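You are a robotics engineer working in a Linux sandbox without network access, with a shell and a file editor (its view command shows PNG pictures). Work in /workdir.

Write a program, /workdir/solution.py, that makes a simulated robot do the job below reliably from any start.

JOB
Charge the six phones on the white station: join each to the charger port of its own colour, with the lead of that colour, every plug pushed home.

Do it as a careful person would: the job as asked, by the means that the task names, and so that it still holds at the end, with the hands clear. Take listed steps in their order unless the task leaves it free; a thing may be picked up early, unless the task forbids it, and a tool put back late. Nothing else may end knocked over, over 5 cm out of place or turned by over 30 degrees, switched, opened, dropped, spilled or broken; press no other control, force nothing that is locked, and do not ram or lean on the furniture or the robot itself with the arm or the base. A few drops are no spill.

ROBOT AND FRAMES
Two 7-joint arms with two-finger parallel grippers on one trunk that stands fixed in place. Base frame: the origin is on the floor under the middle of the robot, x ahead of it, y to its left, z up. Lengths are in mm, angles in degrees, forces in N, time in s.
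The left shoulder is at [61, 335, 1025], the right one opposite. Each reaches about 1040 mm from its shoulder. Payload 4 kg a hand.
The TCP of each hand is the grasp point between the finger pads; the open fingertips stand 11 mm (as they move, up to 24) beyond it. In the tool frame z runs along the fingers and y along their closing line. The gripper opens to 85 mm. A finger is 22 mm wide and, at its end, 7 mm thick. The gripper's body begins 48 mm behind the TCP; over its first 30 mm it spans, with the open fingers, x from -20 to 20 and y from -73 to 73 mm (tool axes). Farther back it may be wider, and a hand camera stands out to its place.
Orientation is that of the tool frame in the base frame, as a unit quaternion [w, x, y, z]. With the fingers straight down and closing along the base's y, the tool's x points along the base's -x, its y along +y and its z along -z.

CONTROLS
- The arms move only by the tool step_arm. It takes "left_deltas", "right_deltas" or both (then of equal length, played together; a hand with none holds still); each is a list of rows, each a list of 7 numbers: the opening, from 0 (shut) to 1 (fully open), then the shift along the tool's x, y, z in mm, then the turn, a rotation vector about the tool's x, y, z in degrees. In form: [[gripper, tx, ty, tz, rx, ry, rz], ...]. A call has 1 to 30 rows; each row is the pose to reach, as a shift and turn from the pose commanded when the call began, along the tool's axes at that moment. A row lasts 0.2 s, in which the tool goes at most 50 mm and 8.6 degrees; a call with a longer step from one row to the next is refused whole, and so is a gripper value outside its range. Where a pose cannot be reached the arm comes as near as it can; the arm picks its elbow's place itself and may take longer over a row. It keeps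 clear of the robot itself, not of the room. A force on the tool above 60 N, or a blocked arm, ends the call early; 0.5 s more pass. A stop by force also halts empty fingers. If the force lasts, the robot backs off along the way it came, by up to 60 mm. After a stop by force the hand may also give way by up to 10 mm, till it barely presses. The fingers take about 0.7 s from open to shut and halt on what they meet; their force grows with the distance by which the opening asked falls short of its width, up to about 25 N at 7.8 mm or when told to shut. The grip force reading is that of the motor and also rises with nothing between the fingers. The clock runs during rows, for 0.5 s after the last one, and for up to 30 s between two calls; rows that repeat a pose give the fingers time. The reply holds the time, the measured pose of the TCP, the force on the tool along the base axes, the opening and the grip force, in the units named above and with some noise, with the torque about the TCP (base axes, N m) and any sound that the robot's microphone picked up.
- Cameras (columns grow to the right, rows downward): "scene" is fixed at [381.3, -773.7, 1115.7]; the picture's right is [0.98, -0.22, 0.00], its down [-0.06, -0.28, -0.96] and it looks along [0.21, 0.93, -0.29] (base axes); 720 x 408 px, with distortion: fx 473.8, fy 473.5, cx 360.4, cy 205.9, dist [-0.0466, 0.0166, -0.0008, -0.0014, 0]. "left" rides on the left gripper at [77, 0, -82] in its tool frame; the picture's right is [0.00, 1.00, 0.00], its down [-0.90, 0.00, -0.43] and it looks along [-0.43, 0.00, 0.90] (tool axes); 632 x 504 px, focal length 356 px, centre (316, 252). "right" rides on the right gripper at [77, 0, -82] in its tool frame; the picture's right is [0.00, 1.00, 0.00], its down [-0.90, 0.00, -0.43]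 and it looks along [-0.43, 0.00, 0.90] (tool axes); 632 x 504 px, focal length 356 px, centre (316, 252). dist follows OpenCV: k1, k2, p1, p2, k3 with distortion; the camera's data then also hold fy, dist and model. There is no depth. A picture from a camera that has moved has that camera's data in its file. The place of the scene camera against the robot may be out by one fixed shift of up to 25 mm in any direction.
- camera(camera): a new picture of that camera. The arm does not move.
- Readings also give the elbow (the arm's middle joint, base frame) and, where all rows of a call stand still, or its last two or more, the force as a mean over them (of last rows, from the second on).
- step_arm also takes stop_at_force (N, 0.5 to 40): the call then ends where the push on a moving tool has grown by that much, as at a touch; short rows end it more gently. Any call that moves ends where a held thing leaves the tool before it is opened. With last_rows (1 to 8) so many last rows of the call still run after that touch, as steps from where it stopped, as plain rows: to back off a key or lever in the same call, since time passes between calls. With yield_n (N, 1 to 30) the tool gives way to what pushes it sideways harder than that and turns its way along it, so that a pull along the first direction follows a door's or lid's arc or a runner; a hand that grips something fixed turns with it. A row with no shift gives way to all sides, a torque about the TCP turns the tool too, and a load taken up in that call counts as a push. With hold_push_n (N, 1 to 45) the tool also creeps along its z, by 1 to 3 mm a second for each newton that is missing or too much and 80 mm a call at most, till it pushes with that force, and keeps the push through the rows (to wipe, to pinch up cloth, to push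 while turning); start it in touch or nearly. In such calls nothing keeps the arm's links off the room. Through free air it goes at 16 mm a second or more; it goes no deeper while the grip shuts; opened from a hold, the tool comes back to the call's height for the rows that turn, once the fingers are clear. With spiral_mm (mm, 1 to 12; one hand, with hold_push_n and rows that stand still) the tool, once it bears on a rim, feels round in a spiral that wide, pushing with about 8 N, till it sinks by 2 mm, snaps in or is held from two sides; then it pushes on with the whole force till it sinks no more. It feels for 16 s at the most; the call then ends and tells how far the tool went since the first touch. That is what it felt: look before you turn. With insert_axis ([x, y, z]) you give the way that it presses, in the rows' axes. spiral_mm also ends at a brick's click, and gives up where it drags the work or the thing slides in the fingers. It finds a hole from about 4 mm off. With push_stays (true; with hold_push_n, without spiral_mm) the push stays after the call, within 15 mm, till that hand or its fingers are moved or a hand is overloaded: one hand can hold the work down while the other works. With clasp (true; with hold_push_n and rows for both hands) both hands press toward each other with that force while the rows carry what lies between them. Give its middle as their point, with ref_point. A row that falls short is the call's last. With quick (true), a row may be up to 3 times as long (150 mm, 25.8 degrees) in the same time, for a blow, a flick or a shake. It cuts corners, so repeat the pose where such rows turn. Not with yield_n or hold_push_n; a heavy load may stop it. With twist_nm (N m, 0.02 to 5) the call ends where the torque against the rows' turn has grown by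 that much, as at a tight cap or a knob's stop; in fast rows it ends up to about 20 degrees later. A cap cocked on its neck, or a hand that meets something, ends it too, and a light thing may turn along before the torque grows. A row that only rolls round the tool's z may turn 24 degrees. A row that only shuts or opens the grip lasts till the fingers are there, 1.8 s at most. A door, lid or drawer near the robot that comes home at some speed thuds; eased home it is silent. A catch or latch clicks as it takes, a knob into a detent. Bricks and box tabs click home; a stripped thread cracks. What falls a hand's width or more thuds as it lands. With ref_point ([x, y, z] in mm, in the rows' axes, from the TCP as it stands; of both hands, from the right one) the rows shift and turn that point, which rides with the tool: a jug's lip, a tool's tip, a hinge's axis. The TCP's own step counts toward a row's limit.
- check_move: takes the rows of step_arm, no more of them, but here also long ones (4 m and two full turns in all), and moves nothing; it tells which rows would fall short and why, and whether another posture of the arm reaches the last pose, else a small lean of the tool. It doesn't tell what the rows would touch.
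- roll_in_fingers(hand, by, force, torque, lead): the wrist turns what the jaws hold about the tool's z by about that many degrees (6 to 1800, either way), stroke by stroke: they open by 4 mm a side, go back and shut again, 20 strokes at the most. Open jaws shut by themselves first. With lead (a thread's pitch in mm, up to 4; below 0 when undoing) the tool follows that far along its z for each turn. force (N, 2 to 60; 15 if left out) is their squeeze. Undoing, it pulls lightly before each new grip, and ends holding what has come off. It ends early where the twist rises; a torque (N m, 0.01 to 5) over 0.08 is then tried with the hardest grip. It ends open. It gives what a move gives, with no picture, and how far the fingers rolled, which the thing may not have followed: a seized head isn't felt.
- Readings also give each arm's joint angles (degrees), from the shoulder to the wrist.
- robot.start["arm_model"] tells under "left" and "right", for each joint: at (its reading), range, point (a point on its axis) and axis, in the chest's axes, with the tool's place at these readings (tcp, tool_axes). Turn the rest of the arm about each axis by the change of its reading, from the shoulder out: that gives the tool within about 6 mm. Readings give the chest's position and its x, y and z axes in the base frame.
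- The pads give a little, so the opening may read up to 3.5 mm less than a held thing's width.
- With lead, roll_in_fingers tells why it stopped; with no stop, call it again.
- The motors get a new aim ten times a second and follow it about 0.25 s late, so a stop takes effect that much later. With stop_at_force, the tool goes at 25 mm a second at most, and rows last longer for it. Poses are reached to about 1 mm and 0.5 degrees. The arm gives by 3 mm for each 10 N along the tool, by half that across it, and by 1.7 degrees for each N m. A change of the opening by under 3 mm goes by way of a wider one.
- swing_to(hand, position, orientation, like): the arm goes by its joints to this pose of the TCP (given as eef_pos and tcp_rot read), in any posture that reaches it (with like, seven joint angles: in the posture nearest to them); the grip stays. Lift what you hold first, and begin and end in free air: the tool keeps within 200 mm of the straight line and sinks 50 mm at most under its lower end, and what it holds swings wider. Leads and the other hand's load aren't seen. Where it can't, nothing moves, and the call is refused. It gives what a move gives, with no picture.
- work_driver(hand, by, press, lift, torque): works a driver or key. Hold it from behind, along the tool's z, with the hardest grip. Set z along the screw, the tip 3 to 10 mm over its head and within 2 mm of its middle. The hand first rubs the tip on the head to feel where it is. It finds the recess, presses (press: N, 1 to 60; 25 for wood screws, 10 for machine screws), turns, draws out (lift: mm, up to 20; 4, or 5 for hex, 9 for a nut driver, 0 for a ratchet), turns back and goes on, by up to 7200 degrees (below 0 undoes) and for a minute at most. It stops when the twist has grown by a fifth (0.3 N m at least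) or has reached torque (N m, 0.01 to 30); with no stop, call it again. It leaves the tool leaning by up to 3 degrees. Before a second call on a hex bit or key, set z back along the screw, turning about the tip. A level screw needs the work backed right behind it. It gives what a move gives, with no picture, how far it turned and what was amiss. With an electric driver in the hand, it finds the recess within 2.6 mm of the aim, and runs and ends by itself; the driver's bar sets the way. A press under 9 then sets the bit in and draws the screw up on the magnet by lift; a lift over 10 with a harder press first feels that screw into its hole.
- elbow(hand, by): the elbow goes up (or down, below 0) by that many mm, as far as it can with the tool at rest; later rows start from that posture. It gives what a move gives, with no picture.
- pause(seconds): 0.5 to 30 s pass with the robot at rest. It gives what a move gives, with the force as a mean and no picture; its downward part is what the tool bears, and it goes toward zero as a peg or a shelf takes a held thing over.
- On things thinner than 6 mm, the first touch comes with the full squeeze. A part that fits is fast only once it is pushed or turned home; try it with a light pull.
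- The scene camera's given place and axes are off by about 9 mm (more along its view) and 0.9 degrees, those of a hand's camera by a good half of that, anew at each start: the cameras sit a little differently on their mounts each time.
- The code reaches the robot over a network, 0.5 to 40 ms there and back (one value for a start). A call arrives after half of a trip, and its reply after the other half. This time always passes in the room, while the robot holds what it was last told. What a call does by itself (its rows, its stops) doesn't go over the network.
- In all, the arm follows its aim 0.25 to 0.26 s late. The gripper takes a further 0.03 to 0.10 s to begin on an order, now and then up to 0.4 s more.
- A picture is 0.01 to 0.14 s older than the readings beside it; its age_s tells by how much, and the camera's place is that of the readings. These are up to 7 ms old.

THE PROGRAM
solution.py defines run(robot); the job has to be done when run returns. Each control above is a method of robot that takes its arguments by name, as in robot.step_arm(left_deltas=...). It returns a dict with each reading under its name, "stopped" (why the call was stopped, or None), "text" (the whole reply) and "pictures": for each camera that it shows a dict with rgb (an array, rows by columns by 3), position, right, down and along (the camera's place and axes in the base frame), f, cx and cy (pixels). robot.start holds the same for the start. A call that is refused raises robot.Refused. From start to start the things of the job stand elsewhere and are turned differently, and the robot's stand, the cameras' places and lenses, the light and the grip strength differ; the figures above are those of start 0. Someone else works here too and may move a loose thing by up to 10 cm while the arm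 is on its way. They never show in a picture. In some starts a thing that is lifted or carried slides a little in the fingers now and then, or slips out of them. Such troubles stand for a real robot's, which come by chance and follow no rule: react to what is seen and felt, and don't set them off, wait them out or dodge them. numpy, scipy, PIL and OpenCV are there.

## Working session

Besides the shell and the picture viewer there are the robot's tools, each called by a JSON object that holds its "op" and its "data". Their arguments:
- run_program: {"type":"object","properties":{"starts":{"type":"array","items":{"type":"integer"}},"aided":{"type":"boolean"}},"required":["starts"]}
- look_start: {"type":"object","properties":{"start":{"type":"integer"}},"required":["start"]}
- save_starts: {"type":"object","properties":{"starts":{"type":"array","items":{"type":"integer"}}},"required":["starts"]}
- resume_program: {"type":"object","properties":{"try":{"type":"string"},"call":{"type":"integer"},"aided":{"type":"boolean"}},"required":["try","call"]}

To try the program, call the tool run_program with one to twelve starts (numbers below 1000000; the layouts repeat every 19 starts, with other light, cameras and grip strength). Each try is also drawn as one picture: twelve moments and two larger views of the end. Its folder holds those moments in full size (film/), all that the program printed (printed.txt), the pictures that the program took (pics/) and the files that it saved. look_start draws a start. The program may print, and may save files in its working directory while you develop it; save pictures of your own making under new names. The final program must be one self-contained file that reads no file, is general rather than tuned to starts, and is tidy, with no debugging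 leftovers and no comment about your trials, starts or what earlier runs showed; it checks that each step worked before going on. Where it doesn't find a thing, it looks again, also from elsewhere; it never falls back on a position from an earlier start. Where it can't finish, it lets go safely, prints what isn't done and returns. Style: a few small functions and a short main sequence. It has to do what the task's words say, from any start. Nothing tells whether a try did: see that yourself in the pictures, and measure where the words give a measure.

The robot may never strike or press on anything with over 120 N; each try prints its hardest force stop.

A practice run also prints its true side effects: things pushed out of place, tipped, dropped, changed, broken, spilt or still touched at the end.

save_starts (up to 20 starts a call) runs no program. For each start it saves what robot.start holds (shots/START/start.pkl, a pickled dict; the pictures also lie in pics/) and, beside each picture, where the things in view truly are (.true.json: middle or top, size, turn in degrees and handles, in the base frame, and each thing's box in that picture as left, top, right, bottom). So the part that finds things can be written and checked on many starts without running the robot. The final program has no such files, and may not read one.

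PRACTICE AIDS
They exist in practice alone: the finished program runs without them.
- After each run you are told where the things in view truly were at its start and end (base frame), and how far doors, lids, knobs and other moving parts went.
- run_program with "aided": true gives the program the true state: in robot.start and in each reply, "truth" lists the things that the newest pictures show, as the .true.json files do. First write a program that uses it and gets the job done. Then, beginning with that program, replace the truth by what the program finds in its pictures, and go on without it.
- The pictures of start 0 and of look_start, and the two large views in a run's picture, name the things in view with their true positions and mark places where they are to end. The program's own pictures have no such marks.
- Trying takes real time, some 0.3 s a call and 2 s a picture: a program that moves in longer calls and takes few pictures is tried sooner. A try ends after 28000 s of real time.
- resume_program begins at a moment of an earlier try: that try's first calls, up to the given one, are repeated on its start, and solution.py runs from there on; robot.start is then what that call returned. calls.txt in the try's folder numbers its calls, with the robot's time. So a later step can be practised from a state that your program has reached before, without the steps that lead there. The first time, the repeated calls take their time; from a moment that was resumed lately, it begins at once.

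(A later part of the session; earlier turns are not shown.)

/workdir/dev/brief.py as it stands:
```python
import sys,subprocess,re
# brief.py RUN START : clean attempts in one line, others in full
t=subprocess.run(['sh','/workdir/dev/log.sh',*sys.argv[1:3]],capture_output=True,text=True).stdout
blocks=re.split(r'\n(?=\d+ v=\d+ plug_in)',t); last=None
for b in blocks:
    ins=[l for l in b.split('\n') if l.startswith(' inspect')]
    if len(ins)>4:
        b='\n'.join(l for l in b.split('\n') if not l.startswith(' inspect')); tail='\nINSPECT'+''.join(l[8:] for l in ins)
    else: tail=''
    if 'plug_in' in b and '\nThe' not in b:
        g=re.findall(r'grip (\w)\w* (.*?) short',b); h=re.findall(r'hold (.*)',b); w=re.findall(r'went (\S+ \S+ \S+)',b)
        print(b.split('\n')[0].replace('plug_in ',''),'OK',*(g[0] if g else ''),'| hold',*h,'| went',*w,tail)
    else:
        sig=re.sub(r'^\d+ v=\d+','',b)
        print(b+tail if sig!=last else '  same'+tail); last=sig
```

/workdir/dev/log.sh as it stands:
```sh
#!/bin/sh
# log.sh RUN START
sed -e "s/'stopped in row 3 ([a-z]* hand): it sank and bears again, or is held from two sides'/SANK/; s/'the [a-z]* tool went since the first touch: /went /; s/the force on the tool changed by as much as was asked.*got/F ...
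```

```bash
cd /workdir; ls; ls dev; python3 dev/brief.py 15 7
```

```text
dev
mont.py
pics
runs
shots
solution.py
start0
base0.py
base1.py
brief.py
build.sh
cal0.pkl
dbg.py
ed.py
ev.py
load.py
log.sh
p1_v10.py
p1_vision.py
p2_arm.py
p2_v10.py
p3_old.py
p3_task.py
p3_v10.py
p3_v14.py
p9_debug.py
resume.py
show.py
t1.py
t2.py
t3.py
t4.py
t5.py
t6.py
t7.py
t8.py
t9.py
tile.py
vis.py
vis_old.py
334 v=0 plug_in blueL
 route 2
 m 1 2 3 blueL 0.86 504.5 186.6 776.4 93.9 0.8 88.6 504 187 776 85 0
 route 0
 grip left 24 10 False 28 -0. 0. -89. short 0.2 -0.9 0. 8.1
TheL blue plug: it cant be plugged in from how it lay.
 set down at 531.45 136.5 768.06 90 56.81422202381792
356 v=4 blueL OK l 14.6 -27 False 9 -0. -0. -89. | hold -0.2 2 1.0 | went 7.6 0.1 0.9 
389 v=8 pinkS OK l 14.6 -27 False 9 -0. 0. -86. | hold -1.3 4 -0.4 | went 7.3 -0.3 1.1 
```

```bash
cd /workdir; cat dev/p3_task.py
```

```text
# ---------------------------------------------------------------- the job

TRAVEL_HEIGHT, HANDOVER_HEIGHT, CARRY_HEIGHT, HOVER_HEIGHT, STANDOFF = 125.0, 115.0, 78.0, 60.0, 32.0
# From a held plug's middle to the tip of the other one when the lead hangs or trails.
LEAD_REACH = 330.0
# While one plug goes in, the other stays as it lies if it is about this far along the station from that port.
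EASY_SPAN = 160.0
HOME_WITHIN = 1.5
LEANS = 7, 15, 25, 35
# So many tries at one plug in a row; as many again follow after the other plugs.
TRIES = 8
PLUGS = list(itertools.product(COLOURS, BODY))
# A grasp's shift along the plug that puts the fingers on its sleeve and leaves its body to the other hand.
BY_SLEEVE = -27

Grasp = collections.namedtuple("Grasp", "cost hand opening shift firm")


def partner(key):
    return key[0], "small" if key[1] == "large" else "large"


def grasp_pose(kind, lean, shift=0):
    """The hand's pose in a plug's frame; with no shift the fingers end just behind the body's front."""
    tips = apply(frame(dip=-lean), fingers(0, 0))
    depth = 6 if shift == BY_SLEEVE else BODY[kind][2] / 2 + 1
    return frame((BODY[kind][0] / 2 - 2 + shift - tips[:, 0].max(), 0, -depth - tips[:, 2].min()), dip=-lean)


class Job:
    """Plugs and ports are named by (colour, kind)."""

    def __init__(self, robot):
        self.arms = [Arm(robot, "right"), Arm(robot, "left")]
        self.ports, self.station, self.mat = {}, None, None
        self.troubles = Setback, robot.Refused
        self.last_seen, self.in_port, self.seated, self.doubted = {}, set(), set(), set()
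        self.failures, self.misses = collections.Counter(), collections.Counter()
        self.held = self.last_overview = None

    # ------------------------------------------------------------ moving and looking

    @property
    def arm(self):
        return self.arms[0]

    def other(self, arm):
        return self.arms[arm is self.arm]

    def use(self, arm):
        """Makes this the working arm; the other one goes to rest."""
        if arm is not self.arm:
            self.travel(self.arm.rest)
            self.arms.reverse()
        return arm

    def aloft(self, pose, height=TRAVEL_HEIGHT):
        return pose if self.mat is None else raised(pose, max(0, self.mat + height - pose[2, 3]))

    def over(self, hand):
        return self.arm.drawn_in(self.aloft(hand))

    def move(self, *goals, **options):
        if not self.arm.go(*goals, **options):
            raise Setback("the hand was stopped on its way")

    def travel(self, goal):
        self.move(self.over(self.arm.pose), self.over(goal), goal)

    def look_from(self, poses, arms=None):
        """A view from the first of these poses that is in reach."""
        for pose, arm in itertools.product(poses, arms or self.arms):
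            if arm.spans(pose) and self.use(arm).reaches(pose):
                self.travel(pose)
                return arm.look()
        return None

    def overview(self, along, yaw=0):
        return self.look_from([facing(apply(self.station, [-75, along, 0]), 280, yaw, lean) for lean in (-5, 5)])

    # ------------------------------------------------------------ the station

    def look_round(self, target, far, arms=None):
        """Views of the target from several sides."""
        turns = (40, 25, 0), (0, 15, 28), (0, 35, 0), (0, 0, 0), (0, 15, -28), (-40, 25, 0)
        views = [self.look_from([facing(target, far, yaw * k, 35 + (lean - 35) * k, roll * k)
                                 for k in (1, 0.8, 0.6, 0.4)], arms) for yaw, lean, roll in turns]
        return list(filter(None, views))

    def survey(self):
        """Finds all ports, and with them how the hand cameras sit."""
        views = []
        for x, z, far in ((490, 960, 210), (430, 930, 180), (550, 1000, 240)):
            with contextlib.suppress(Setback):
                for arm, y in itertools.product(list(self.arms), (240, 80)):
                    views += filter(None, [self.look_from([frame((x, y * arm.outward, z), dip=-20)], [arm])])
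                station = station_frame(rough_ports(views))
                for arm in list(self.arms):
                    views += self.look_round(apply(station, [10, 125 * arm.outward, 45]), far, [arm])
                for _ in range(2):
                    ports = rough_ports(views)
                    sightings = sight_ports(views, ports)
                    error = adjust(sightings, ports, [arm.mount for arm in self.arms])
                station, counts = station_frame(ports), collections.Counter(key for _, key, _ in sightings)
                print('survey', len(views), list(counts.values()), round(error, 2), origin(station))  # debug
                in_line = np.abs(within(station, list(ports.values()))[:, 0]).max() < 60
                if len(counts) == len(PLUGS) and in_line and error < 0.5:
                    self.ports, self.station, self.mat = ports, station, station[2, 3]
                    self.doubted = {key for key in PLUGS if counts[key] < 3}
                    return
        raise Setback("not all ports were found")

    def measure_port(self, key):
        """Finds one port's place anew; its phone may have shifted."""
        views = self.look_round(self.ports[key], 200)
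        for place in locate_slots(views, key[0]):
            sightings = [(view.place, view.rays(pixel))
                         for view, seen, pixel in sight_ports(views, {**self.ports, key: place}) if seen == key]
            if abs(place[2] - self.ports[key][2]) < 10 and len(sightings) > 2:
                print('  port was', self.ports[key], end=' ')  # debug
                self.ports[key] = meet(*map(np.array, zip(*sightings)))
                print('is', self.ports[key])  # debug

    def along(self, pose):
        return within(self.station, origin(pose))[1]

    def home(self, key):
        """A plug's pose when it is pushed home."""
        return frame(self.ports[key], angles(self.station)[0]) @ frame((-BODY[key[1]][0] / 2, 0, 0))

    def before_port(self, key, gap):
        return self.home(key) @ frame((-SHELL[key[1]] - gap, 0, 0))

    def past_home(self, key):
        """As far as the arm, which gives a little, has to aim a plug to push it home."""
        return self.home(key) @ frame((8, 0, 0))

    def clashes(self, key, points):
        """Whether any of the points is in the station, a phone or a plug (other than this one) in its port."""
        for other in self.ports:
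            (x, y, z), half = within(self.home(other), points).T, BODY[other[1]] / 2 + 1
            solid = (x > half[0] - 2) & (np.abs(y) < 100) & (z < 18)
            if other != key and other in self.in_port:
                solid |= (np.abs(z) < half[2]) & (x > -half[0] - 9) & (np.abs(y) < np.where(x > -half[0], half[1], 3.5))
            if solid.any():
                return True
        return False

    # ------------------------------------------------------------ the loose plugs

    def may_lie(self, place):
        return -220 < within(self.station, place)[0] < -6

    def note_plugs(self, view):
        self.last_overview = view
        for key in set(self.ports) - self.in_port:
            for score, pose in spot_plugs(view, key, self.mat, self.may_lie)[:1]:
                if score > 0.74:
                    self.last_seen[key] = pose

    def whereabouts(self, key):
        return self.home(key) if key in self.in_port else self.last_seen.get(key, self.home(key))

    def identify(self, key, views, near):
        """The plug's pose if it is what the views show, lying loose, near that place."""
        score, pose = measure_plug(views, key, self.mat, near, 45)
        if score < 0.55 or not self.may_lie(origin(pose)):
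            return None
        if any(distance(origin(pose), origin(self.home(other))) < 10 for other in self.ports):
            return None
        rival = 0 if partner(key) in self.in_port else measure_plug(views, partner(key), self.mat, origin(pose), 10)[0]
        return pose if score > rival else None

    def search(self, key):
        """A loose plug's pose, and an overview and a closer view that show it."""
        first = self.along(self.whereabouts(key))
        for along in [first] + sorted(range(-360, 361, 180), key=lambda y: abs(y - first)):
            view = self.overview(along, (0, 25, -25)[self.failures[key] % 3])
            if not view:
                continue
            self.note_plugs(view)
            for _, rough in spot_plugs(view, key, self.mat, self.may_lie)[:3]:
                yaw = angles(rough)[0]
                side = 1 if (yaw > 0) == (abs(yaw) > 75) else -1
                close = self.look_from([facing(origin(rough), 200, side * turn, 15) for turn in (35, -35, 0)])
                pose = self.identify(key, [view, close], origin(rough)) if close else None
                if pose is not None:
                    self.last_seen[key] = pose
                    return pose, [view, close]
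        raise Setback("it is nowhere to be seen")

    def span(self, key):
        """How far along the station the lead's other plug lies from this one's port."""
        return self.along(self.whereabouts(partner(key))) - self.along(self.home(key))

    def urgency(self, key):
        """Orders the work so that no finished loop covers a loose plug or a free charger port."""
        here, there = self.along(self.home(key)), self.along(self.home(partner(key)))
        others = [other for other in set(self.ports) - self.seated if other[0] != key[0]]
        blocks = key[1] == "small" and any(
            other[1] == "large" and abs(self.along(self.home(other)) - here) < 20 for other in others)
        sleeves = [self.along(self.whereabouts(other) @ frame((-25, 0, 0))) for other in others]
        covers = any(abs(sleeve - (here + there) / 2) < abs(here - there) / 2 + 30 for sleeve in sleeves)
        return (self.failures[key] // TRIES, blocks, partner(key) not in self.seated, covers,
                abs(abs(self.span(key)) - EASY_SPAN))

    # ------------------------------------------------------------ planning

    def mat_spots(self):
        return apply(self.station, np.mgrid[-140:-44:5, -310:311:5, 0:1].reshape(3, -1).T)

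    def lay_out(self, key, plug, view, dip):
        """Plug poses that lift a lead until it hangs untwisted, then trail its other plug onto a clear spot."""
        side = np.sign(self.span(key))
        onward, yaw = -side * self.station[:3, 1], angles(self.station)[0] - 90 * side
        spots = self.mat_spots()
        off = np.abs((self.ports[key] - spots) @ onward - 220)
        spots = spots[off < off.min() + 45]
        room = clearance(view, key[0], spots + np.multiply.outer([-20, 0, 35], onward)[:, None]).min(0)
        spot = spots[np.argmax(room - 0.05 * within(self.station, spots)[:, 0] - 0.02 * spots @ onward)]
        top = frame(spot + 20 * onward + (LEAD_REACH + 25) * UP, yaw, dip)
        turning = frame((origin(plug) + origin(top)) / 2 + 40 * UP, (angles(plug)[0] + yaw) / 2, dip)
        arc = [frame(spot - 18 * onward + LEAD_REACH * (np.sin(a) * onward + np.cos(a) * UP), yaw, dip)
               for a in np.radians([14, 30, 46, 62, 75])]
        return [turning] + [top] * 8 + arc

    def routes(self, key, plug, view):
        """Ways to carry a plug to the front of its port, the best first; the empty one only picks it up."""
        direct = [self.aloft(pose, CARRY_HEIGHT) for pose in (plug, self.before_port(key, STANDOFF))]
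        folded = distance(origin(plug), origin(self.whereabouts(partner(key)))) < EASY_SPAN
        if folded and abs(self.span(key)) > EASY_SPAN + 45:
            for dip in (-25, -5):
                yield direct[:1] + self.lay_out(key, plug, view, dip) + direct[1:]
        yield direct
        yield []

    def grasps(self, key, plug, views):
        """Ways to grip a plug that keep the hand off solid things, those with the least in their way first."""
        yaw, dip, roll = angles(plug)
        on_side, roll = abs(roll) > 45, (roll + 45) % 90 - 45
        follows = {0, np.clip(roll, -14, 14) * (abs(roll) > 7)}
        options = []
        for lean, shift, gap, follow in itertools.product((*LEANS, 0), (0, -5, BY_SLEEVE, 10), (8, 5), follows):
            opening = gap + (SLEEVE[1] + 2 if shift == BY_SLEEVE else BODY[key[1]][1])
            hand = frame(origin(plug), yaw, np.clip(dip, -25, 40), follow) @ grasp_pose(key[1], lean, shift)
            lacking = max(0, self.mat + 0.7 - apply(hand, fingers(opening, 0))[:, 2].min())
            hand = hand @ frame(lacking / hand[2, 2] * UP)
            camera = apply(hand @ CAMERA, 20 * CORNERS)
            if camera[:, 2].min() < self.mat + 15 or self.clashes(key, np.r_[apply(hand, fingers(opening)), camera]):
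                continue
            at_port = apply(self.before_port(key, 0) @ between(plug, hand), fingers(opening))
            firm = lean > 0 and -5 <= shift <= 0 and not on_side and not self.clashes(key, at_port)
            in_the_way = cable_count(views, apply(hand, np.r_[fingers(opening, 36), fingers(opening - gap + 4, 6)]))
            detour = 0.5 * abs(shift) if firm else 15 + 0.3 * lean if shift == BY_SLEEVE else 35
            cost = (in_the_way / 3 + detour + 0.2 * lean - gap + 0.5 * abs(roll - follow) + 0.5 * lacking ** 2
                    + 12 * self.misses[key, shift])
            options.append(Grasp(cost, hand, opening, shift, firm))
        return sorted(options, key=lambda grasp: grasp.cost)

    def serves(self, arm, key):
        """The leans of the hand with which this arm can push that plug home."""
        return [lean for lean in LEANS if arm.spans(self.past_home(key) @ grasp_pose(key[1], lean))]

    def plan(self, key, plug, routes, views=()):
        """The best grasp and route that an arm reaches; that arm becomes the working one."""
        grasps = self.grasps(key, plug, views)
        firm = [grasp for grasp in grasps if grasp.firm and grasp.cost < grasps[0].cost + 12]
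        for route in routes:
            poses = [raised(plug, HOVER_HEIGHT), plug] + route + [self.past_home(key)] * bool(route)
            ways = [(grasp, [pose @ between(plug, grasp.hand) for pose in poses]) for grasp in (firm if route else grasps)]
            options = {arm: [(grasp, way) for grasp, way in ways if arm.spans(*way)] for arm in self.arms}
            able = [arm for arm in self.arms if options[arm]]
            if route:
                able.sort(key=lambda arm: options[arm][0][0].cost + 2 * (arm is not self.arm))
            else:
                able.sort(key=lambda arm: options[arm][0][0].cost + 15 * (not self.serves(self.other(arm), key)))
            for arm in able:
                for grasp, way in options[arm][:20]:
                    if self.use(arm).reaches(*way):
                        print('  route', len(route))  # debug
                        return grasp, route
        raise Setback("no hand reaches it")

    # ------------------------------------------------------------ handling a plug

    def hover(self, grasp):
        self.arm.opening = grasp.opening
        above = grasp.hand @ frame(HOVER_HEIGHT * UP)
        if distance(origin(self.arm.pose), origin(above)) > 50:
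            self.travel(above)
        else:
            self.move(above, step=15)

    def grip(self, key, plug, grasp):
        """Lowers the hand round a plug and shuts it; tells whether it holds the plug as planned."""
        self.hover(grasp)
        width = self.arm.pinch(grasp.hand)
        good = abs(width - (SLEEVE[1] - 1 if grasp.shift == BY_SLEEVE else BODY[key[1]][1])) < 1.8
        print('  grip', self.arm.side, grasp[2:], round(grasp.cost), angles(between(plug, grasp.hand)).round(), 'short', within(grasp.hand, origin(self.arm.pose)).round(1), width)  # debug
        self.misses[key, grasp.shift] += not good
        if width < 1.5:
            raise Setback("the fingers missed it")
        self.held = self.arm.in_fingers(plug)
        return good

    def hand_for(self, *poses):
        return [pose @ np.linalg.inv(self.held) for pose in poses]

    def hand_over(self, key):
        """Passes a plug that is held by its sleeve to the other hand, which takes it by its narrow sides."""
        giver, taker = self.arms
        apart = (giver.outward * angles(self.held)[2]) % 180
        x, y, z = origin(self.aloft(self.before_port(key, 70), HANDOVER_HEIGHT))
        for share in (1, 0.8, 0.6):
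            plug = frame((x, share * y, z), roll=giver.outward * apart / 2)
            if taker.spans(plug @ grasp_pose(key[1], 7)) and giver.reaches(*self.hand_for(plug)):
                break
        self.move(self.over(giver.pose), *self.hand_for(plug), step=15)
        plug = giver.pose @ self.held @ frame(roll=giver.outward * apart - angles(self.held)[2])
        leans = self.serves(taker, key)
        hand = plug @ grasp_pose(key[1], min(leans, default=7))
        beside = hand @ frame(HOVER_HEIGHT * UP)
        taker.opening = BODY[key[1]][1] + 9
        taken = (taker.reaches(beside, hand) and taker.go(beside)
                 and abs(taker.pinch(hand) - BODY[key[1]][1]) < 1.8)
        print('  hand over', round(apart), leans, taken, taker.width)  # debug
        if taken:
            self.held = taker.in_fingers(plug)
            self.arms.reverse()
        idle = self.arms[1]
        idle.grip(BODY[key[1]][1] + 9)
        idle.go(idle.pose @ frame(HOVER_HEIGHT * UP), idle.rest, step=20)
        if not (taken and leans):
            raise Setback("the other hand couldn't take it to its port")
        self.move(*self.hand_for(self.aloft(self.before_port(key, STANDOFF), CARRY_HEIGHT)), step=15)

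    def fetch(self, key):
        """Picks a loose plug up and carries it to its port."""
        plug, views = self.search(key)
        level = frame(origin(plug), *angles(plug)[:2])
        self.hover(self.plan(key, level, self.routes(key, level, views[0]))[0])
        views.append(self.arm.look())
        _, plug = measure_plug(views, key, self.mat, origin(plug), 12)
        if plug is None or overlap(views[-1], key, plug[None]) < 0.5:
            raise Setback("it is no longer where it was")
        grasp, route = self.plan(key, plug, self.routes(key, plug, views[0]), views)
        good = self.grip(key, plug, grasp)
        self.move(self.arm.pose @ frame(20 * UP), step=5, stop_at_force=6)
        if good and route:
            self.move(*self.hand_for(*route), step=20)
        elif good and grasp.shift == BY_SLEEVE:
            self.hand_over(key)
        else:
            raise Setback("it can't be plugged in from how it lay")

    def aim(self, key):
        """Brings the held plug's tip up to its port, after a look at how it sits in the fingers."""
        self.move(*self.hand_for(self.before_port(key, STANDOFF)), step=5, stop_at_force=8)
        self.held = self.held @ check_hold(self.arm.look(), key, self.arm.pose @ self.held)
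        for gap in (12, 3):
            self.move(*self.hand_for(self.before_port(key, gap)), step=5, stop_at_force=8)

    def push(self, key):
        """Pushes the held plug into its port; tells whether it snapped, and how far it then stands out."""
        inward = between(self.arm.pose @ TOOL, self.station)[:3, 0].tolist()
        reply = self.arm.step([self.arm.pose] * 3, hold_push_n=20, spiral_mm=4, insert_axis=inward)
        return "snap" in (reply.get("heard") or ""), -within(self.home(key), origin(self.arm.pose @ self.held))[0]

    def let_go(self, key):
        self.arm.grip(BODY[key[1]][1] + 7)
        self.held = None
        clear = self.arm.pose @ frame(30 * UP)
        self.arm.go(clear, self.over(clear), step=15)

    def set_down(self, key):
        """Lays the held plug on a clear spot in reach, with its lead drawn out behind it."""
        arm, other = self.arm, origin(self.whereabouts(partner(key)))
        here = origin(arm.pose @ self.held)
        arm.go(self.over(raised(arm.pose, 10)), step=15)
        spots = self.mat_spots()
        shoulders = arm.shoulder, min((arm.shoulder for arm in self.arms), key=lambda s: distance(s, self.ports[key]))
        strain = np.max([distance(spots, other) - 240] + [distance(spots, s) - arm.span for s in shoulders], 0)
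        room = np.max([clearance(view, key[0], spots) for view in (arm.look(), self.last_overview)], 0)
        merit = (np.minimum(room, 30) - 0.5 * np.maximum(strain, 0)
                 - 0.05 * distance(spots, here) + 0.15 * np.minimum(distance(spots, other), 200))
        spot = spots[merit.argmax()]
        heading = np.clip(np.degrees(np.arctan2(*(spot - other)[1::-1])), -90, 90)
        for place, share in itertools.product((spot, here), (1, 0.5, 0)):
            hand = frame(place, share * heading, -np.clip(angles(self.held)[1], 0, 15)) @ frame(-origin(self.held))
            lowest = apply(hand, np.r_[fingers(BODY[key[1]][1] + 7), apply(self.held, CORNERS * BODY[key[1]] / 2)])
            hand = raised(hand, self.mat + 1 - lowest[:, 2].min())
            if arm.reaches(raised(hand, CARRY_HEIGHT), hand):
                print('  set down at', place, heading, merit.max())  # debug
                if arm.go(raised(hand, CARRY_HEIGHT), step=15):
                    arm.go(hand, step=5, stop_at_force=4)
                return

    def inspect(self, key):
        """How far a plug stands out of its port; None if it isn't there. Keeps in_port and seated up to date."""
        gap = None
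        for yaw in (0, 25, -25):
            view = self.look_from([facing(origin(self.home(key)), 170, yaw, lean) for lean in (5, 15, 25)])
            if view and open_port(view, key, self.home(key)):
                break
            gap = view and standing_out(view, key, self.home(key))
            if gap is not None:
                break
        print('  inspect', key, gap and round(gap, 1))  # debug
        if gap is None:
            self.in_port.discard(key)
        if gap is None or gap > HOME_WITHIN:
            self.seated.discard(key)
        return gap

    def plug_in(self, key):
        gap = self.inspect(key) if key in self.in_port else None
        if gap is None:
            self.fetch(key)
            self.aim(key)
        else:
            plug = self.home(key) @ frame((-gap, 0, 0))
            self.grip(key, plug, self.plan(key, plug, [[plug]])[0])
        snapped, out = self.push(key)
        print('  pushed', snapped, out.round(1))  # debug
        if gap is None and not snapped and not -2.5 < out < SHELL[key[1]] - 2:
            self.arm.go(*self.hand_for(self.before_port(key, STANDOFF)), step=8)
            self.doubted.add(key)
            raise Setback("it didn't find its port")
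        self.in_port.add(key)
        self.last_seen.pop(key, None)
        self.let_go(key)
        if not (snapped or gap is not None and out < HOME_WITHIN):
            raise Setback("it didn't snap home")
        self.seated.add(key)

    def recover(self, key):
        """Leaves the hand empty, above everything and in a good posture after a setback."""
        self.failures[key] += 1
        if self.held is not None and key not in self.in_port:
            if self.arm.width > 1.5:
                self.set_down(key)
            self.last_seen[key] = self.arm.pose @ self.held
        self.let_go(key)
        for arm in self.arms:
            if not arm.nimble and arm.go(arm.drawn_in(self.aloft(arm.pose, TRAVEL_HEIGHT + 60))):
                arm.take_posture()

    def work(self):
        """Plugs in all that isn't seated, as far as the tries allowed go."""
        while todo := [key for key in PLUGS if key not in self.seated and self.failures[key] < 2 * TRIES]:
            key = min(todo, key=self.urgency)
            try:
                if key in self.doubted:
                    self.doubted.remove(key)
                    self.measure_port(key)
                self.plug_in(key)
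            except self.troubles as trouble:
                print(f"The {key[1]} {key[0]} plug: {trouble}.")
                self.recover(key)

    def verify(self):
        """Looks at every seated plug; tells whether they all still are."""
        before = sorted(self.seated, key=lambda key: self.along(self.home(key)))
        for key in before:
            with contextlib.suppress(*self.troubles):
                self.inspect(key)
        return len(self.seated) == len(before)

    def prepare(self):
        for arm in self.arms:
            arm.take_posture()
        self.survey()
        with contextlib.suppress(Setback):
            for view in filter(None, map(self.overview, (-180, 180))):
                self.note_plugs(view)

    def withdraw(self):
        self.arm.go(self.over(self.arm.pose), self.arm.rest)


def run(robot):
    job = Job(robot)
    try:
        job.prepare()
        for _ in range(3):
            job.work()
            if job.verify():
                break
    except job.troubles as trouble:
        print(f"Giving up: {trouble}.")
    job.overview(0)  # debug
    job.withdraw()
    left = [f"{kind} {colour} plug" for colour, kind in PLUGS if (colour, kind) not in job.seated]
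    print("Not plugged in: " + ", ".join(left) + "." if left else "All twelve plugs are pushed home.")
```

```bash
cd /workdir; cat dev/p1_vision.py
```

```text
"""Joins six phones to the charger ports of their colours with the leads of those colours.

Lengths are in mm, angles in degrees. Frames are 4 x 4 matrices in the base frame. A plug's frame
lies in the middle of its coloured body, with x toward its metal shell and y across its width.
"""
import collections
import contextlib
import functools
import itertools

import cv2
import numpy as np
from scipy import ndimage
from scipy.optimize import least_squares
from scipy.spatial import cKDTree
from scipy.spatial.transform import Rotation
from scipy.special import ndtr
from scipy.stats import theilslopes

# Lowest and highest hue, lowest and highest saturation.
COLOURS = {"red": (351, 373, 0.45, 1), "orange": (13, 37, 0.4, 1), "yellow": (37, 66, 0.33, 1),
           "blue": (200, 243, 0.45, 1), "purple": (246, 300, 0.36, 1), "pink": (305, 355, 0.19, 0.7)}
# Large plugs fit the charger and small ones the phones.
BODY = {"large": np.array([26.0, 16.0, 8.0]), "small": np.array([22.0, 12.5, 7.0])}
SHELL = {"large": 10.0, "small": 7.0}
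SLEEVE = np.array([12.0, 4.6, 4.6])
SLOT = {"large": np.array([13.1, 5.3]), "small": np.array([9.5, 3.6])}
RIM, ROUNDING = 0.7, 1.5
CHARGER_PORT_HEIGHT = 20.6
UP = np.array([0.0, 0.0, 1.0])
CORNERS = np.array(list(itertools.product((-1, 1), repeat=3)))


class Setback(Exception):
    """A step didn't work out and may be tried again."""


# ---------------------------------------------------------------- geometry

def unit(v):
    return v / np.linalg.norm(v, axis=-1, keepdims=True)


def distance(first, second):
    return np.linalg.norm(first - second, axis=-1)


def frame(place=(0, 0, 0), yaw=0.0, dip=0.0, roll=0.0):
    matrix = np.eye(4)
    matrix[:3, :3] = Rotation.from_euler("ZYX", [yaw, dip, roll], degrees=True).as_matrix()
    matrix[:3, 3] = place
    return matrix


def angles(pose):
    return Rotation.from_matrix(pose[:3, :3]).as_euler("ZYX", degrees=True)


def origin(pose):
    return pose[..., :3, 3]


def apply(pose, points):
    return np.asarray(points) @ pose[:3, :3].T + origin(pose)


def within(pose, points):
    return (points - origin(pose)) @ pose[:3, :3]


def between(first, second):
    return np.linalg.inv(first) @ second


def meet(places, rays):
    """The point nearest to all the rays."""
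    across = np.eye(3) - rays[:, :, None] * rays[:, None, :]
    return np.linalg.lstsq(across.sum(0), np.einsum("nij,nj->i", across, places), rcond=None)[0]


def sample(image, pixels):
    return ndimage.map_coordinates(image, [pixels[..., 1], pixels[..., 0]], np.float32, order=1)


class View:
    """A hand camera's picture. `mount` is how that camera sits off its given place."""

    def __init__(self, picture, mount):
        self.rgb, self.mount = picture["rgb"], mount
        self.f, self.middle = picture["f"], np.array([picture["cx"], picture["cy"]]) - 0.5
        self.given = frame(picture["position"])
        axes = np.column_stack([picture[name] for name in ("right", "down", "along")])
        self.given[:3, :3] = Rotation.from_matrix(axes).as_matrix()
        self.channels = cv2.split(np.float32(self.rgb))
        hue, saturation, self.value = cv2.split(cv2.cvtColor(np.float32(self.rgb) / 255, cv2.COLOR_RGB2HSV))
        vivid = self.value * saturation > 0.09
        self.masks = {colour: vivid & ((hue - h0) % 360 < h1 - h0) & (saturation > s0) & (saturation <= s1)
                      for colour, (h0, h1, s0, s1) in COLOURS.items()}

    @property
    def pose(self):
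        return self.given @ self.mount

    @property
    def place(self):
        return origin(self.pose)

    def slots(self):
        return find_slots(self)

    def project(self, points):
        local = within(self.pose, points)
        return self.middle + self.f * local[..., :2] / np.maximum(local[..., 2:], 1)

    def rays(self, pixels):
        flat = (pixels - self.middle) / self.f
        return unit(np.concatenate([flat, np.ones_like(flat[..., :1])], -1) @ self.pose[:3, :3].T)

    def on_plane(self, pixels, point, normal=UP):
        rays = self.rays(pixels)
        return self.place + rays * ((point - self.place) @ normal / (rays @ normal))[..., None]

    def shows(self, points):
        """Whether the points are in the picture and not behind the fingers."""
        right, down = np.moveaxis(self.project(points) / self.middle - 1, -1, 0)
        return (np.maximum(np.abs(right), np.abs(down)) < 0.95) & ((down < 0.2) | (np.abs(right) > 0.3))

    def others(self, colour):
        return np.any([mask for c, mask in self.masks.items() if c != colour], 0) & ~self.masks[colour]

    def tint(self, colour, pixels):
        """How strongly these pixels show that colour, in light or shade."""
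        weights = np.cos(np.radians(np.mean(COLOURS[colour][:2]) - np.array([0, 120, 240])))
        rgb = np.stack([sample(channel, pixels) for channel in self.channels], -1)
        return rgb @ weights / (rgb.max(-1) + 25)


# ---------------------------------------------------------------- finding the ports

def find_slots(view):
    """Dark slots with one colour beyond both ends, as (colour, pixel, length in pixels)."""
    closed = cv2.morphologyEx(view.value, cv2.MORPH_CLOSE, np.ones((21, 21), np.uint8))
    labels, _ = ndimage.label(view.value < 0.5 * closed, np.ones((3, 3)))
    slots = []
    for index, box in enumerate(ndimage.find_objects(labels), 1):
        pixels = np.argwhere(labels[box] == index)[:, ::-1] + [box[1].start, box[0].start]
        if not 8 <= len(pixels) <= 900:
            continue
        spread, axes = np.linalg.eigh(np.cov(pixels.T))
        width, length = np.sqrt(12 * spread + 1)
        if len(pixels) < 0.75 * width * length or length < 1.3 * width:
            continue
        beyond = np.array([0.65, 0.8, 0.95]) * length + 2
        ends = pixels.mean(0) + np.outer(np.r_[beyond, -beyond], axes[:, 1])
        slots += [(colour, pixels.mean(0), length) for colour, mask in view.masks.items()
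                  if sample(mask, ends).mean() > 0.75]
    return slots


def locate_slots(views, colour):
    """The two points, the lower first, on which most sightings of that colour's slots agree."""
    slots = [(view.place, view.rays(pixel), length / view.f)
             for view in views for own, pixel, length in view.slots if own == colour]
    if not slots:
        return []
    places, rays, lengths = map(np.array, zip(*slots))
    options = []
    for pair in map(list, itertools.combinations(range(len(rays)), 2)):
        if rays[pair[0]] @ rays[pair[1]] < 0.98:
            offsets = meet(places[pair], rays[pair]) - places
            miss = np.linalg.norm(np.cross(offsets, rays), axis=1)
            size = lengths * np.sum(offsets * rays, 1)
            agree = (miss < 12) & (size > 5) & (size < 19)
            if agree[pair].all():
                options.append((np.sum(15 - miss[agree]), agree))
    points, used = [], np.zeros(len(rays), bool)
    for _, agree in sorted(options, key=lambda option: -option[0]):
        if not (agree & used).any():
            points.append(meet(places[agree], rays[agree]))
            used |= agree
    return sorted(points[:2], key=lambda point: point[2])


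def rough_ports(views):
    """Places of the ports by (colour, kind); of a colour's two, the charger's is the lower."""
    pairs = {colour: locate_slots(views, colour) for colour in COLOURS}
    return {(colour, kind): place for colour, pair in pairs.items() if len(pair) == 2
            for kind, place in zip(("large", "small"), pair)}


def station_frame(ports):
    """On the mat under the middle of the charger's ports, with x into the station."""
    row = np.array([place for (_, kind), place in ports.items() if kind == "large"])
    if len(row) < 2:
        raise Setback("the charger isn't in sight")
    normal = np.linalg.svd(row[:, :2] - row[:, :2].mean(0))[2][1]
    return frame(row.mean(0) - CHARGER_PORT_HEIGHT * UP, np.degrees(np.arctan(normal[1] / normal[0])))


def exact_slot(view, pixel, port, kind, station):
    """The pixel of a slot's middle, from fitting a dark slot with a bright rim; None if that doesn't fit."""
    inward, face = station[:3, 0], station[:3, 1:3]
    middle = view.on_plane(pixel, port, inward)
    grid = np.round(pixel) + np.mgrid[-35:36, -30:31].reshape(2, -1).T
    flat = (view.on_plane(grid, port, inward) - middle) @ face
    pixel_size = np.linalg.norm((view.on_plane(pixel + np.eye(2), port, inward) - middle) @ face, axis=0)
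    half = SLOT[kind] / 2
    near = (np.abs(flat) < half + RIM + [2.5, 1.2]).all(1)
    grid, flat = grid[near].astype(int), flat[near]
    if len(grid) < 40 or grid.min() < 0 or (grid.max(0) >= view.rgb.shape[1::-1]).any():
        return None
    seen = view.rgb[grid[:, 1], grid[:, 0]].astype(float)

    def misfit(x):
        off, blur = flat - x[:2], x[2] * pixel_size
        inner, outer = [(ndtr((h - off) / blur) - ndtr((-h - off) / blur)).prod(1) for h in (half, half + RIM)]
        parts = np.column_stack([inner, outer - inner, 1 - outer, (1 - outer) * off[:, 1]])
        return (parts @ np.linalg.lstsq(parts, seen, rcond=None)[0] - seen).ravel()

    fit = least_squares(misfit, [0, 0, 0.8], max_nfev=30)
    if np.sum(fit.fun ** 2) > 0.3 * np.sum((seen - seen.mean(0)) ** 2) or np.abs(fit.x[:2]).max() > 2:
        return None
    return view.project(middle + face @ fit.x[:2])


def sight_ports(views, ports):
    """Where the views show the ports, as (view, (colour, kind), pixel)."""
    station, sightings = station_frame(ports), []
    for view in views:
        for (colour, pixel, _), kind in itertools.product(view.slots, BODY):
            port = ports.get((colour, kind))
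            if port is not None and np.linalg.norm(np.cross(port - view.place, view.rays(pixel))) < 12:
                sightings.append((view, (colour, kind), exact_slot(view, pixel, port, kind, station)))
    return [sighting for sighting in sightings if sighting[2] is not None]


def adjust(sightings, ports, mounts):
    """Fits the ports' places and the cameras' mounts, in place; returns the median error in pixels."""
    rough = np.ravel(list(ports.values()))

    def misfit(x):
        offsets, places = x[:6 * len(mounts)].reshape(-1, 6), x[6 * len(mounts):]
        for mount, offset in zip(mounts, offsets):
            mount[:] = frame(offset[:3], *offset[3:])
        ports.update(zip(ports, places.reshape(-1, 3).copy()))
        errors = [view.project(ports[key]) - pixel for view, key, pixel in sightings]
        return np.concatenate([*errors, *offsets * np.repeat([0.02, 0.2], 3), 0.002 * (places - rough)])

    x = np.concatenate([np.r_[origin(mount), angles(mount)] for mount in mounts] + [rough])
    x = least_squares(misfit, x, loss="soft_l1", f_scale=2).x
    x = least_squares(misfit, x, loss="cauchy", f_scale=0.4).x
    return np.median(np.abs(misfit(x)[:2 * len(sightings)]))


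# ---------------------------------------------------------------- finding the plugs

def find_lumps(view, colour, height):
    """Pixels amid patches of that colour that, lying at that height, would be about as thick as a plug."""
    mask, bridged = [cv2.morphologyEx(np.uint8(view.masks[colour]), cv2.MORPH_CLOSE, np.ones((size, size), np.uint8))
                     for size in (3, 13)]
    mask |= bridged & ndimage.binary_dilation(view.others(colour))
    rays = view.rays(np.indices(mask.shape)[::-1].transpose(1, 2, 0))
    depth = (view.place[2] - height) / np.maximum(-rays[..., 2], 0.05) * (rays @ view.pose[:3, 2])
    radius = cv2.distanceTransform(mask, cv2.DIST_L2, 5) * depth / view.f
    labels, _ = ndimage.label((radius > 3.1) & (rays[..., 2] < -0.35))
    lumps = []
    for index, box in enumerate(ndimage.find_objects(labels), 1):
        own = labels[box] == index
        if 8 < np.sum((depth[box][own] / view.f) ** 2) < 600:
            weights = (radius[box] - 3.1) * own
            lumps.append(np.add(ndimage.center_of_mass(weights)[::-1], [box[1].start, box[0].start]))
    return lumps


def overlap(view, key, poses):
    """For each of these nearby poses, how well a plug's outline covers its colour in the view, from 0 to 1."""
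    colour, kind = key
    middle = origin(poses).mean(0)
    scale = view.f / np.linalg.norm(middle - view.place)
    pixels = view.project(middle) + np.mgrid[-28:28:1.2, -28:28:1.2].reshape(2, -1).T * scale
    coloured, hidden = [sample(mask, pixels) > 0.5 for mask in (view.masks[colour], view.others(colour))]
    inverse = np.float32(1 / (view.rays(pixels) @ poses[:, :3, :3] + 1e-9))
    eyes = np.float32(np.einsum("ni,nij->nj", view.place - origin(poses), poses[:, :3, :3]))[:, None]

    def hits(size, back=0.0):
        centre, half = (np.float32([-back, 0, 0]) - eyes) * inverse, np.float32(size / 2) * np.abs(inverse)
        return (centre - half).max(2) < (centre + half).min(2)

    plug = hits(BODY[kind] - 0.4) | hits(SLEEVE, (BODY[kind][0] + SLEEVE[0]) / 2)
    either = (plug | coloured & hits(BODY[kind] + 10)) @ (1 - 0.7 * hidden)
    return np.sum(plug & coloured, 1) / np.maximum(either, 1)


def outline(eye, kind):
    """The edges that bound a plug's body as seen from there, as (points, normal) in its frame."""
    core = BODY[kind] / 2 - ROUNDING
    sleeve = np.outer(np.linspace(0, SLEEVE[0], 7) + BODY[kind][0] / 2, [-1, 0, 0])
    for axis, count in zip(np.eye(3), (13, 13, 3)):
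        for corner in CORNERS[CORNERS @ axis > 0] - axis:
            normal = unit(np.cross(eye - corner * core, axis))
            normal *= np.sign(normal @ corner)
            if (normal * corner >= 0).all():
                points = (corner + np.outer(np.linspace(-1, 1, count), axis)) * core + ROUNDING * normal
                clear = np.linalg.norm(np.cross(sleeve[:, None] - eye, unit(points - eye)), axis=2).min(0) > 3.8
                if clear.any():
                    yield points[clear], normal


def find_edge(view, colour, pose, points, normal, reach):
    """Pairs an edge's points with the colour's end within reach, as (points, pixels, outward directions)."""
    pixels = view.project(apply(pose, points))
    outward = view.project(apply(pose, points + normal)) - pixels
    span = max(3.0, reach * np.linalg.norm(outward, axis=1).mean())
    outward, steps = unit(outward), np.arange(-span, span, 0.125)
    lines = pixels[:, None] + steps[:, None] * outward[:, None]
    drop = -ndimage.gaussian_filter1d(view.tint(colour, lines), 7, order=1, mode="nearest")
    drop *= sample(view.masks[colour], lines - 2.5 * outward[:, None]) > 0.5
    best = drop.argmax(1)
    good = (drop.max(1) > 0.004) & (best > 0) & (best < len(steps) - 1)
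    return points[good], (pixels + steps[best, None] * outward)[good], outward[good]


def fit_plug(views, key, start, leeway):
    """Fits a plug's outline to the views; leeway is how far x, y, z, yaw, dip and roll may be off.

    Blur and shade shift each edge a little as a whole, so an edge's slant counts more than its place.
    """
    def moved(x):
        return start @ frame(x[:3], *x[3:6])

    def misfit(x, edges):
        pose, shifts = moved(x), x[6:]
        errors = [3 * (np.sum((view.project(apply(pose, points)) - pixels) * outward, 1) + shift)
                  for shift, (view, points, pixels, outward) in zip(shifts, edges)]
        errors = np.concatenate(errors + [2 * shifts])
        return np.r_[2 * np.sign(errors) * np.sqrt(np.log1p(errors ** 2 / 4)), x[:6] / leeway]

    x = np.zeros(6)
    for reach in (4, 2, 1):
        pose = moved(x)
        edges = [(view, *find_edge(view, key[0], pose, *edge, reach))
                 for view in views for edge in outline(within(pose, view.place), key[1])]
        x = least_squares(misfit, np.r_[x, np.zeros(len(edges))], args=(edges,), ftol=1e-3).x[:6]
    return moved(x)


def likeness(views, key, pose, mat):
    """How well a pose of a plug fits the views, from 0 to 1; it loses by being tilted or sunk into the mat."""
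    lowest = apply(pose, CORNERS * (BODY[key[1]] / 2 - ROUNDING))[:, 2].min() - ROUNDING
    return (np.mean([overlap(view, key, pose[None]) for view in views])
            - 0.02 * max(0, mat - lowest) - 0.03 * np.linalg.norm(pose[:2, 2]))


def best_plug(views, key, mat, places, tilts, leeway):
    """The (likeness, pose) of the plug that fits best, starting from these places and these (dip, roll)."""
    best = (0.0, None)
    turns = np.array([[frame((0, 0, 0), yaw, *tilt) for yaw in range(0, 360, 15)] for tilt in [(0, 0), *tilts]])
    for place in places:
        poses = frame(place) @ turns.reshape(-1, 4, 4)
        scores = np.mean([overlap(view, key, poses) for view in views], 0)
        for index in {*np.argsort(-scores)[:3], scores[:turns.shape[1]].argmax()}:
            pose = fit_plug(views, key, poses[index], leeway)
            score = likeness(views, key, pose, mat)
            if score > best[0]:
                best = (score, pose if pose[2, 2] > 0 else pose @ frame(roll=180))
    return best


def spot_plugs(view, key, mat, may_lie):
    """Rough (likeness, pose) of all that could be this plug lying flat where may_lie allows, the best first."""
    height = mat + BODY[key[1]][2] / 2
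    places = [view.on_plane(pixel, height * UP) for pixel in find_lumps(view, key[0], height)]
    fits = [best_plug([view], key, mat, [place], [], [9, 9, 0.01, 20, 0.01, 0.01]) for place in filter(may_lie, places)]
    return sorted((fit for fit in fits if fit[0] > 0.35), key=lambda fit: -fit[0])


def measure_plug(views, key, mat, near, radius):
    """A plug's (likeness, pose) from two or more views, however it lies."""
    places = []
    for pair in itertools.combinations(views, 2):
        eyes = np.array([view.place for view in pair])
        lumps = [[view.rays(pixel) for pixel in find_lumps(view, key[0], near[2])] for view in pair]
        for rays in map(np.array, itertools.product(*lumps)):
            place = meet(eyes, rays)
            if (distance(place, near) < radius and np.abs(np.cross(place - eyes, rays)).max() < 4
                    and all(distance(place, other) > 3 for other in places)):
                places.append(place)
    tilts = filter(any, itertools.product((-20, 0, 20, 45, 70), (-40, 0, 40, 90)))
    return best_plug(views, key, mat, places, tilts, [9, 9, 9, 20, 20, 20])


def edge_offsets(view, key, pose, end, offsets):
    """Where, among these offsets from inside outward, points across a plug's front (1) or rear (-1) edge show."""
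    colour, kind = key
    half = BODY[kind] / 2 - 0.4
    across = np.outer([-1, 1], np.linspace(1, 3.5, 4) if end > 0 else np.linspace(3.6, half[1] - 1.4, 4))
    across = np.outer(across, [0, 1, 0])
    pixels = view.project(apply(pose, half * [end, 0, end] + across[:, None] + offsets))
    drop = -ndimage.gaussian_filter1d(view.tint(colour, pixels), 8, order=1)
    steep = (drop == ndimage.maximum_filter1d(drop, 21)) & (drop > 0.4 * drop.max(1, keepdims=True))
    return across + offsets[steep.argmax(1)]


def check_hold(view, key, pose):
    """The small shift and roll of a held plug from where it is thought to be."""
    front = edge_offsets(view, key, pose, 1, np.outer(np.arange(-6, 6, 0.05), UP))
    rear = np.median(edge_offsets(view, key, pose, -1, np.outer(np.arange(6, -15, -0.05), UP))[:, 2])
    rise = min(np.median(front[:, 2]), rear)
    roll = np.degrees(np.arctan(theilslopes(front[:, 2], front[:, 1])[0]))
    print('  hold', np.median(front[:, 2]).round(1), roll.round(), rear.round(1))  # debug
    if max(abs(rise), abs(rear) - 1) > 4 or abs(roll) > 25:
        raise Setback("it has slid in the fingers")
    return frame(0.6 * rise * UP, roll=roll if abs(roll) > 5 else 0)


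def standing_out(view, key, home):
    """How far a plug stands out from its pushed-home pose; None if it doesn't show there."""
    top = np.mgrid[-0.45:-0.05:5j, -0.35:0.35:5j, 0.5:0.5:1j].reshape(3, -1).T * BODY[key[1]]
    if sample(view.masks[key[0]], view.project(apply(home, top))).mean() < 0.3:
        return None
    return -np.median(edge_offsets(view, key, home, -1, np.outer(np.arange(-5, 45, 0.05), [-1, 0, 0]))[:, 0])


def open_port(view, key, home):
    """Whether the view shows the empty slot of the port that this plug belongs in."""
    port = apply(home, BODY[key[1]] * [0.5, 0, 0])
    return any(colour == key[0] and distance(view.on_plane(pixel, port, home[:3, 0]), port) < 4
               and exact_slot(view, pixel, port, key[1], home) is not None for colour, pixel, _ in view.slots)


def clearance(view, colour, spots):
    """How far these spots on the mat are from anything of another colour; 0 where they are out of sight."""
    others = ndimage.binary_opening(view.others(colour), np.ones((2, 2)))
    things = view.on_plane(np.argwhere(others)[::3, ::-1], spots.reshape(-1, 3)[0] + 4 * UP)
    return np.minimum(cKDTree(things).query(spots)[0], 40) * view.shows(spots)


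def cable_count(views, points):
    """How many of the points show one and the same colour in all the views."""
    pixels = [view.project(points) for view in views]
    return sum(np.all([sample(view.masks[colour], own) > 0.5 for view, own in zip(views, pixels)], 0).sum()
               for colour in COLOURS) if views else 0
```

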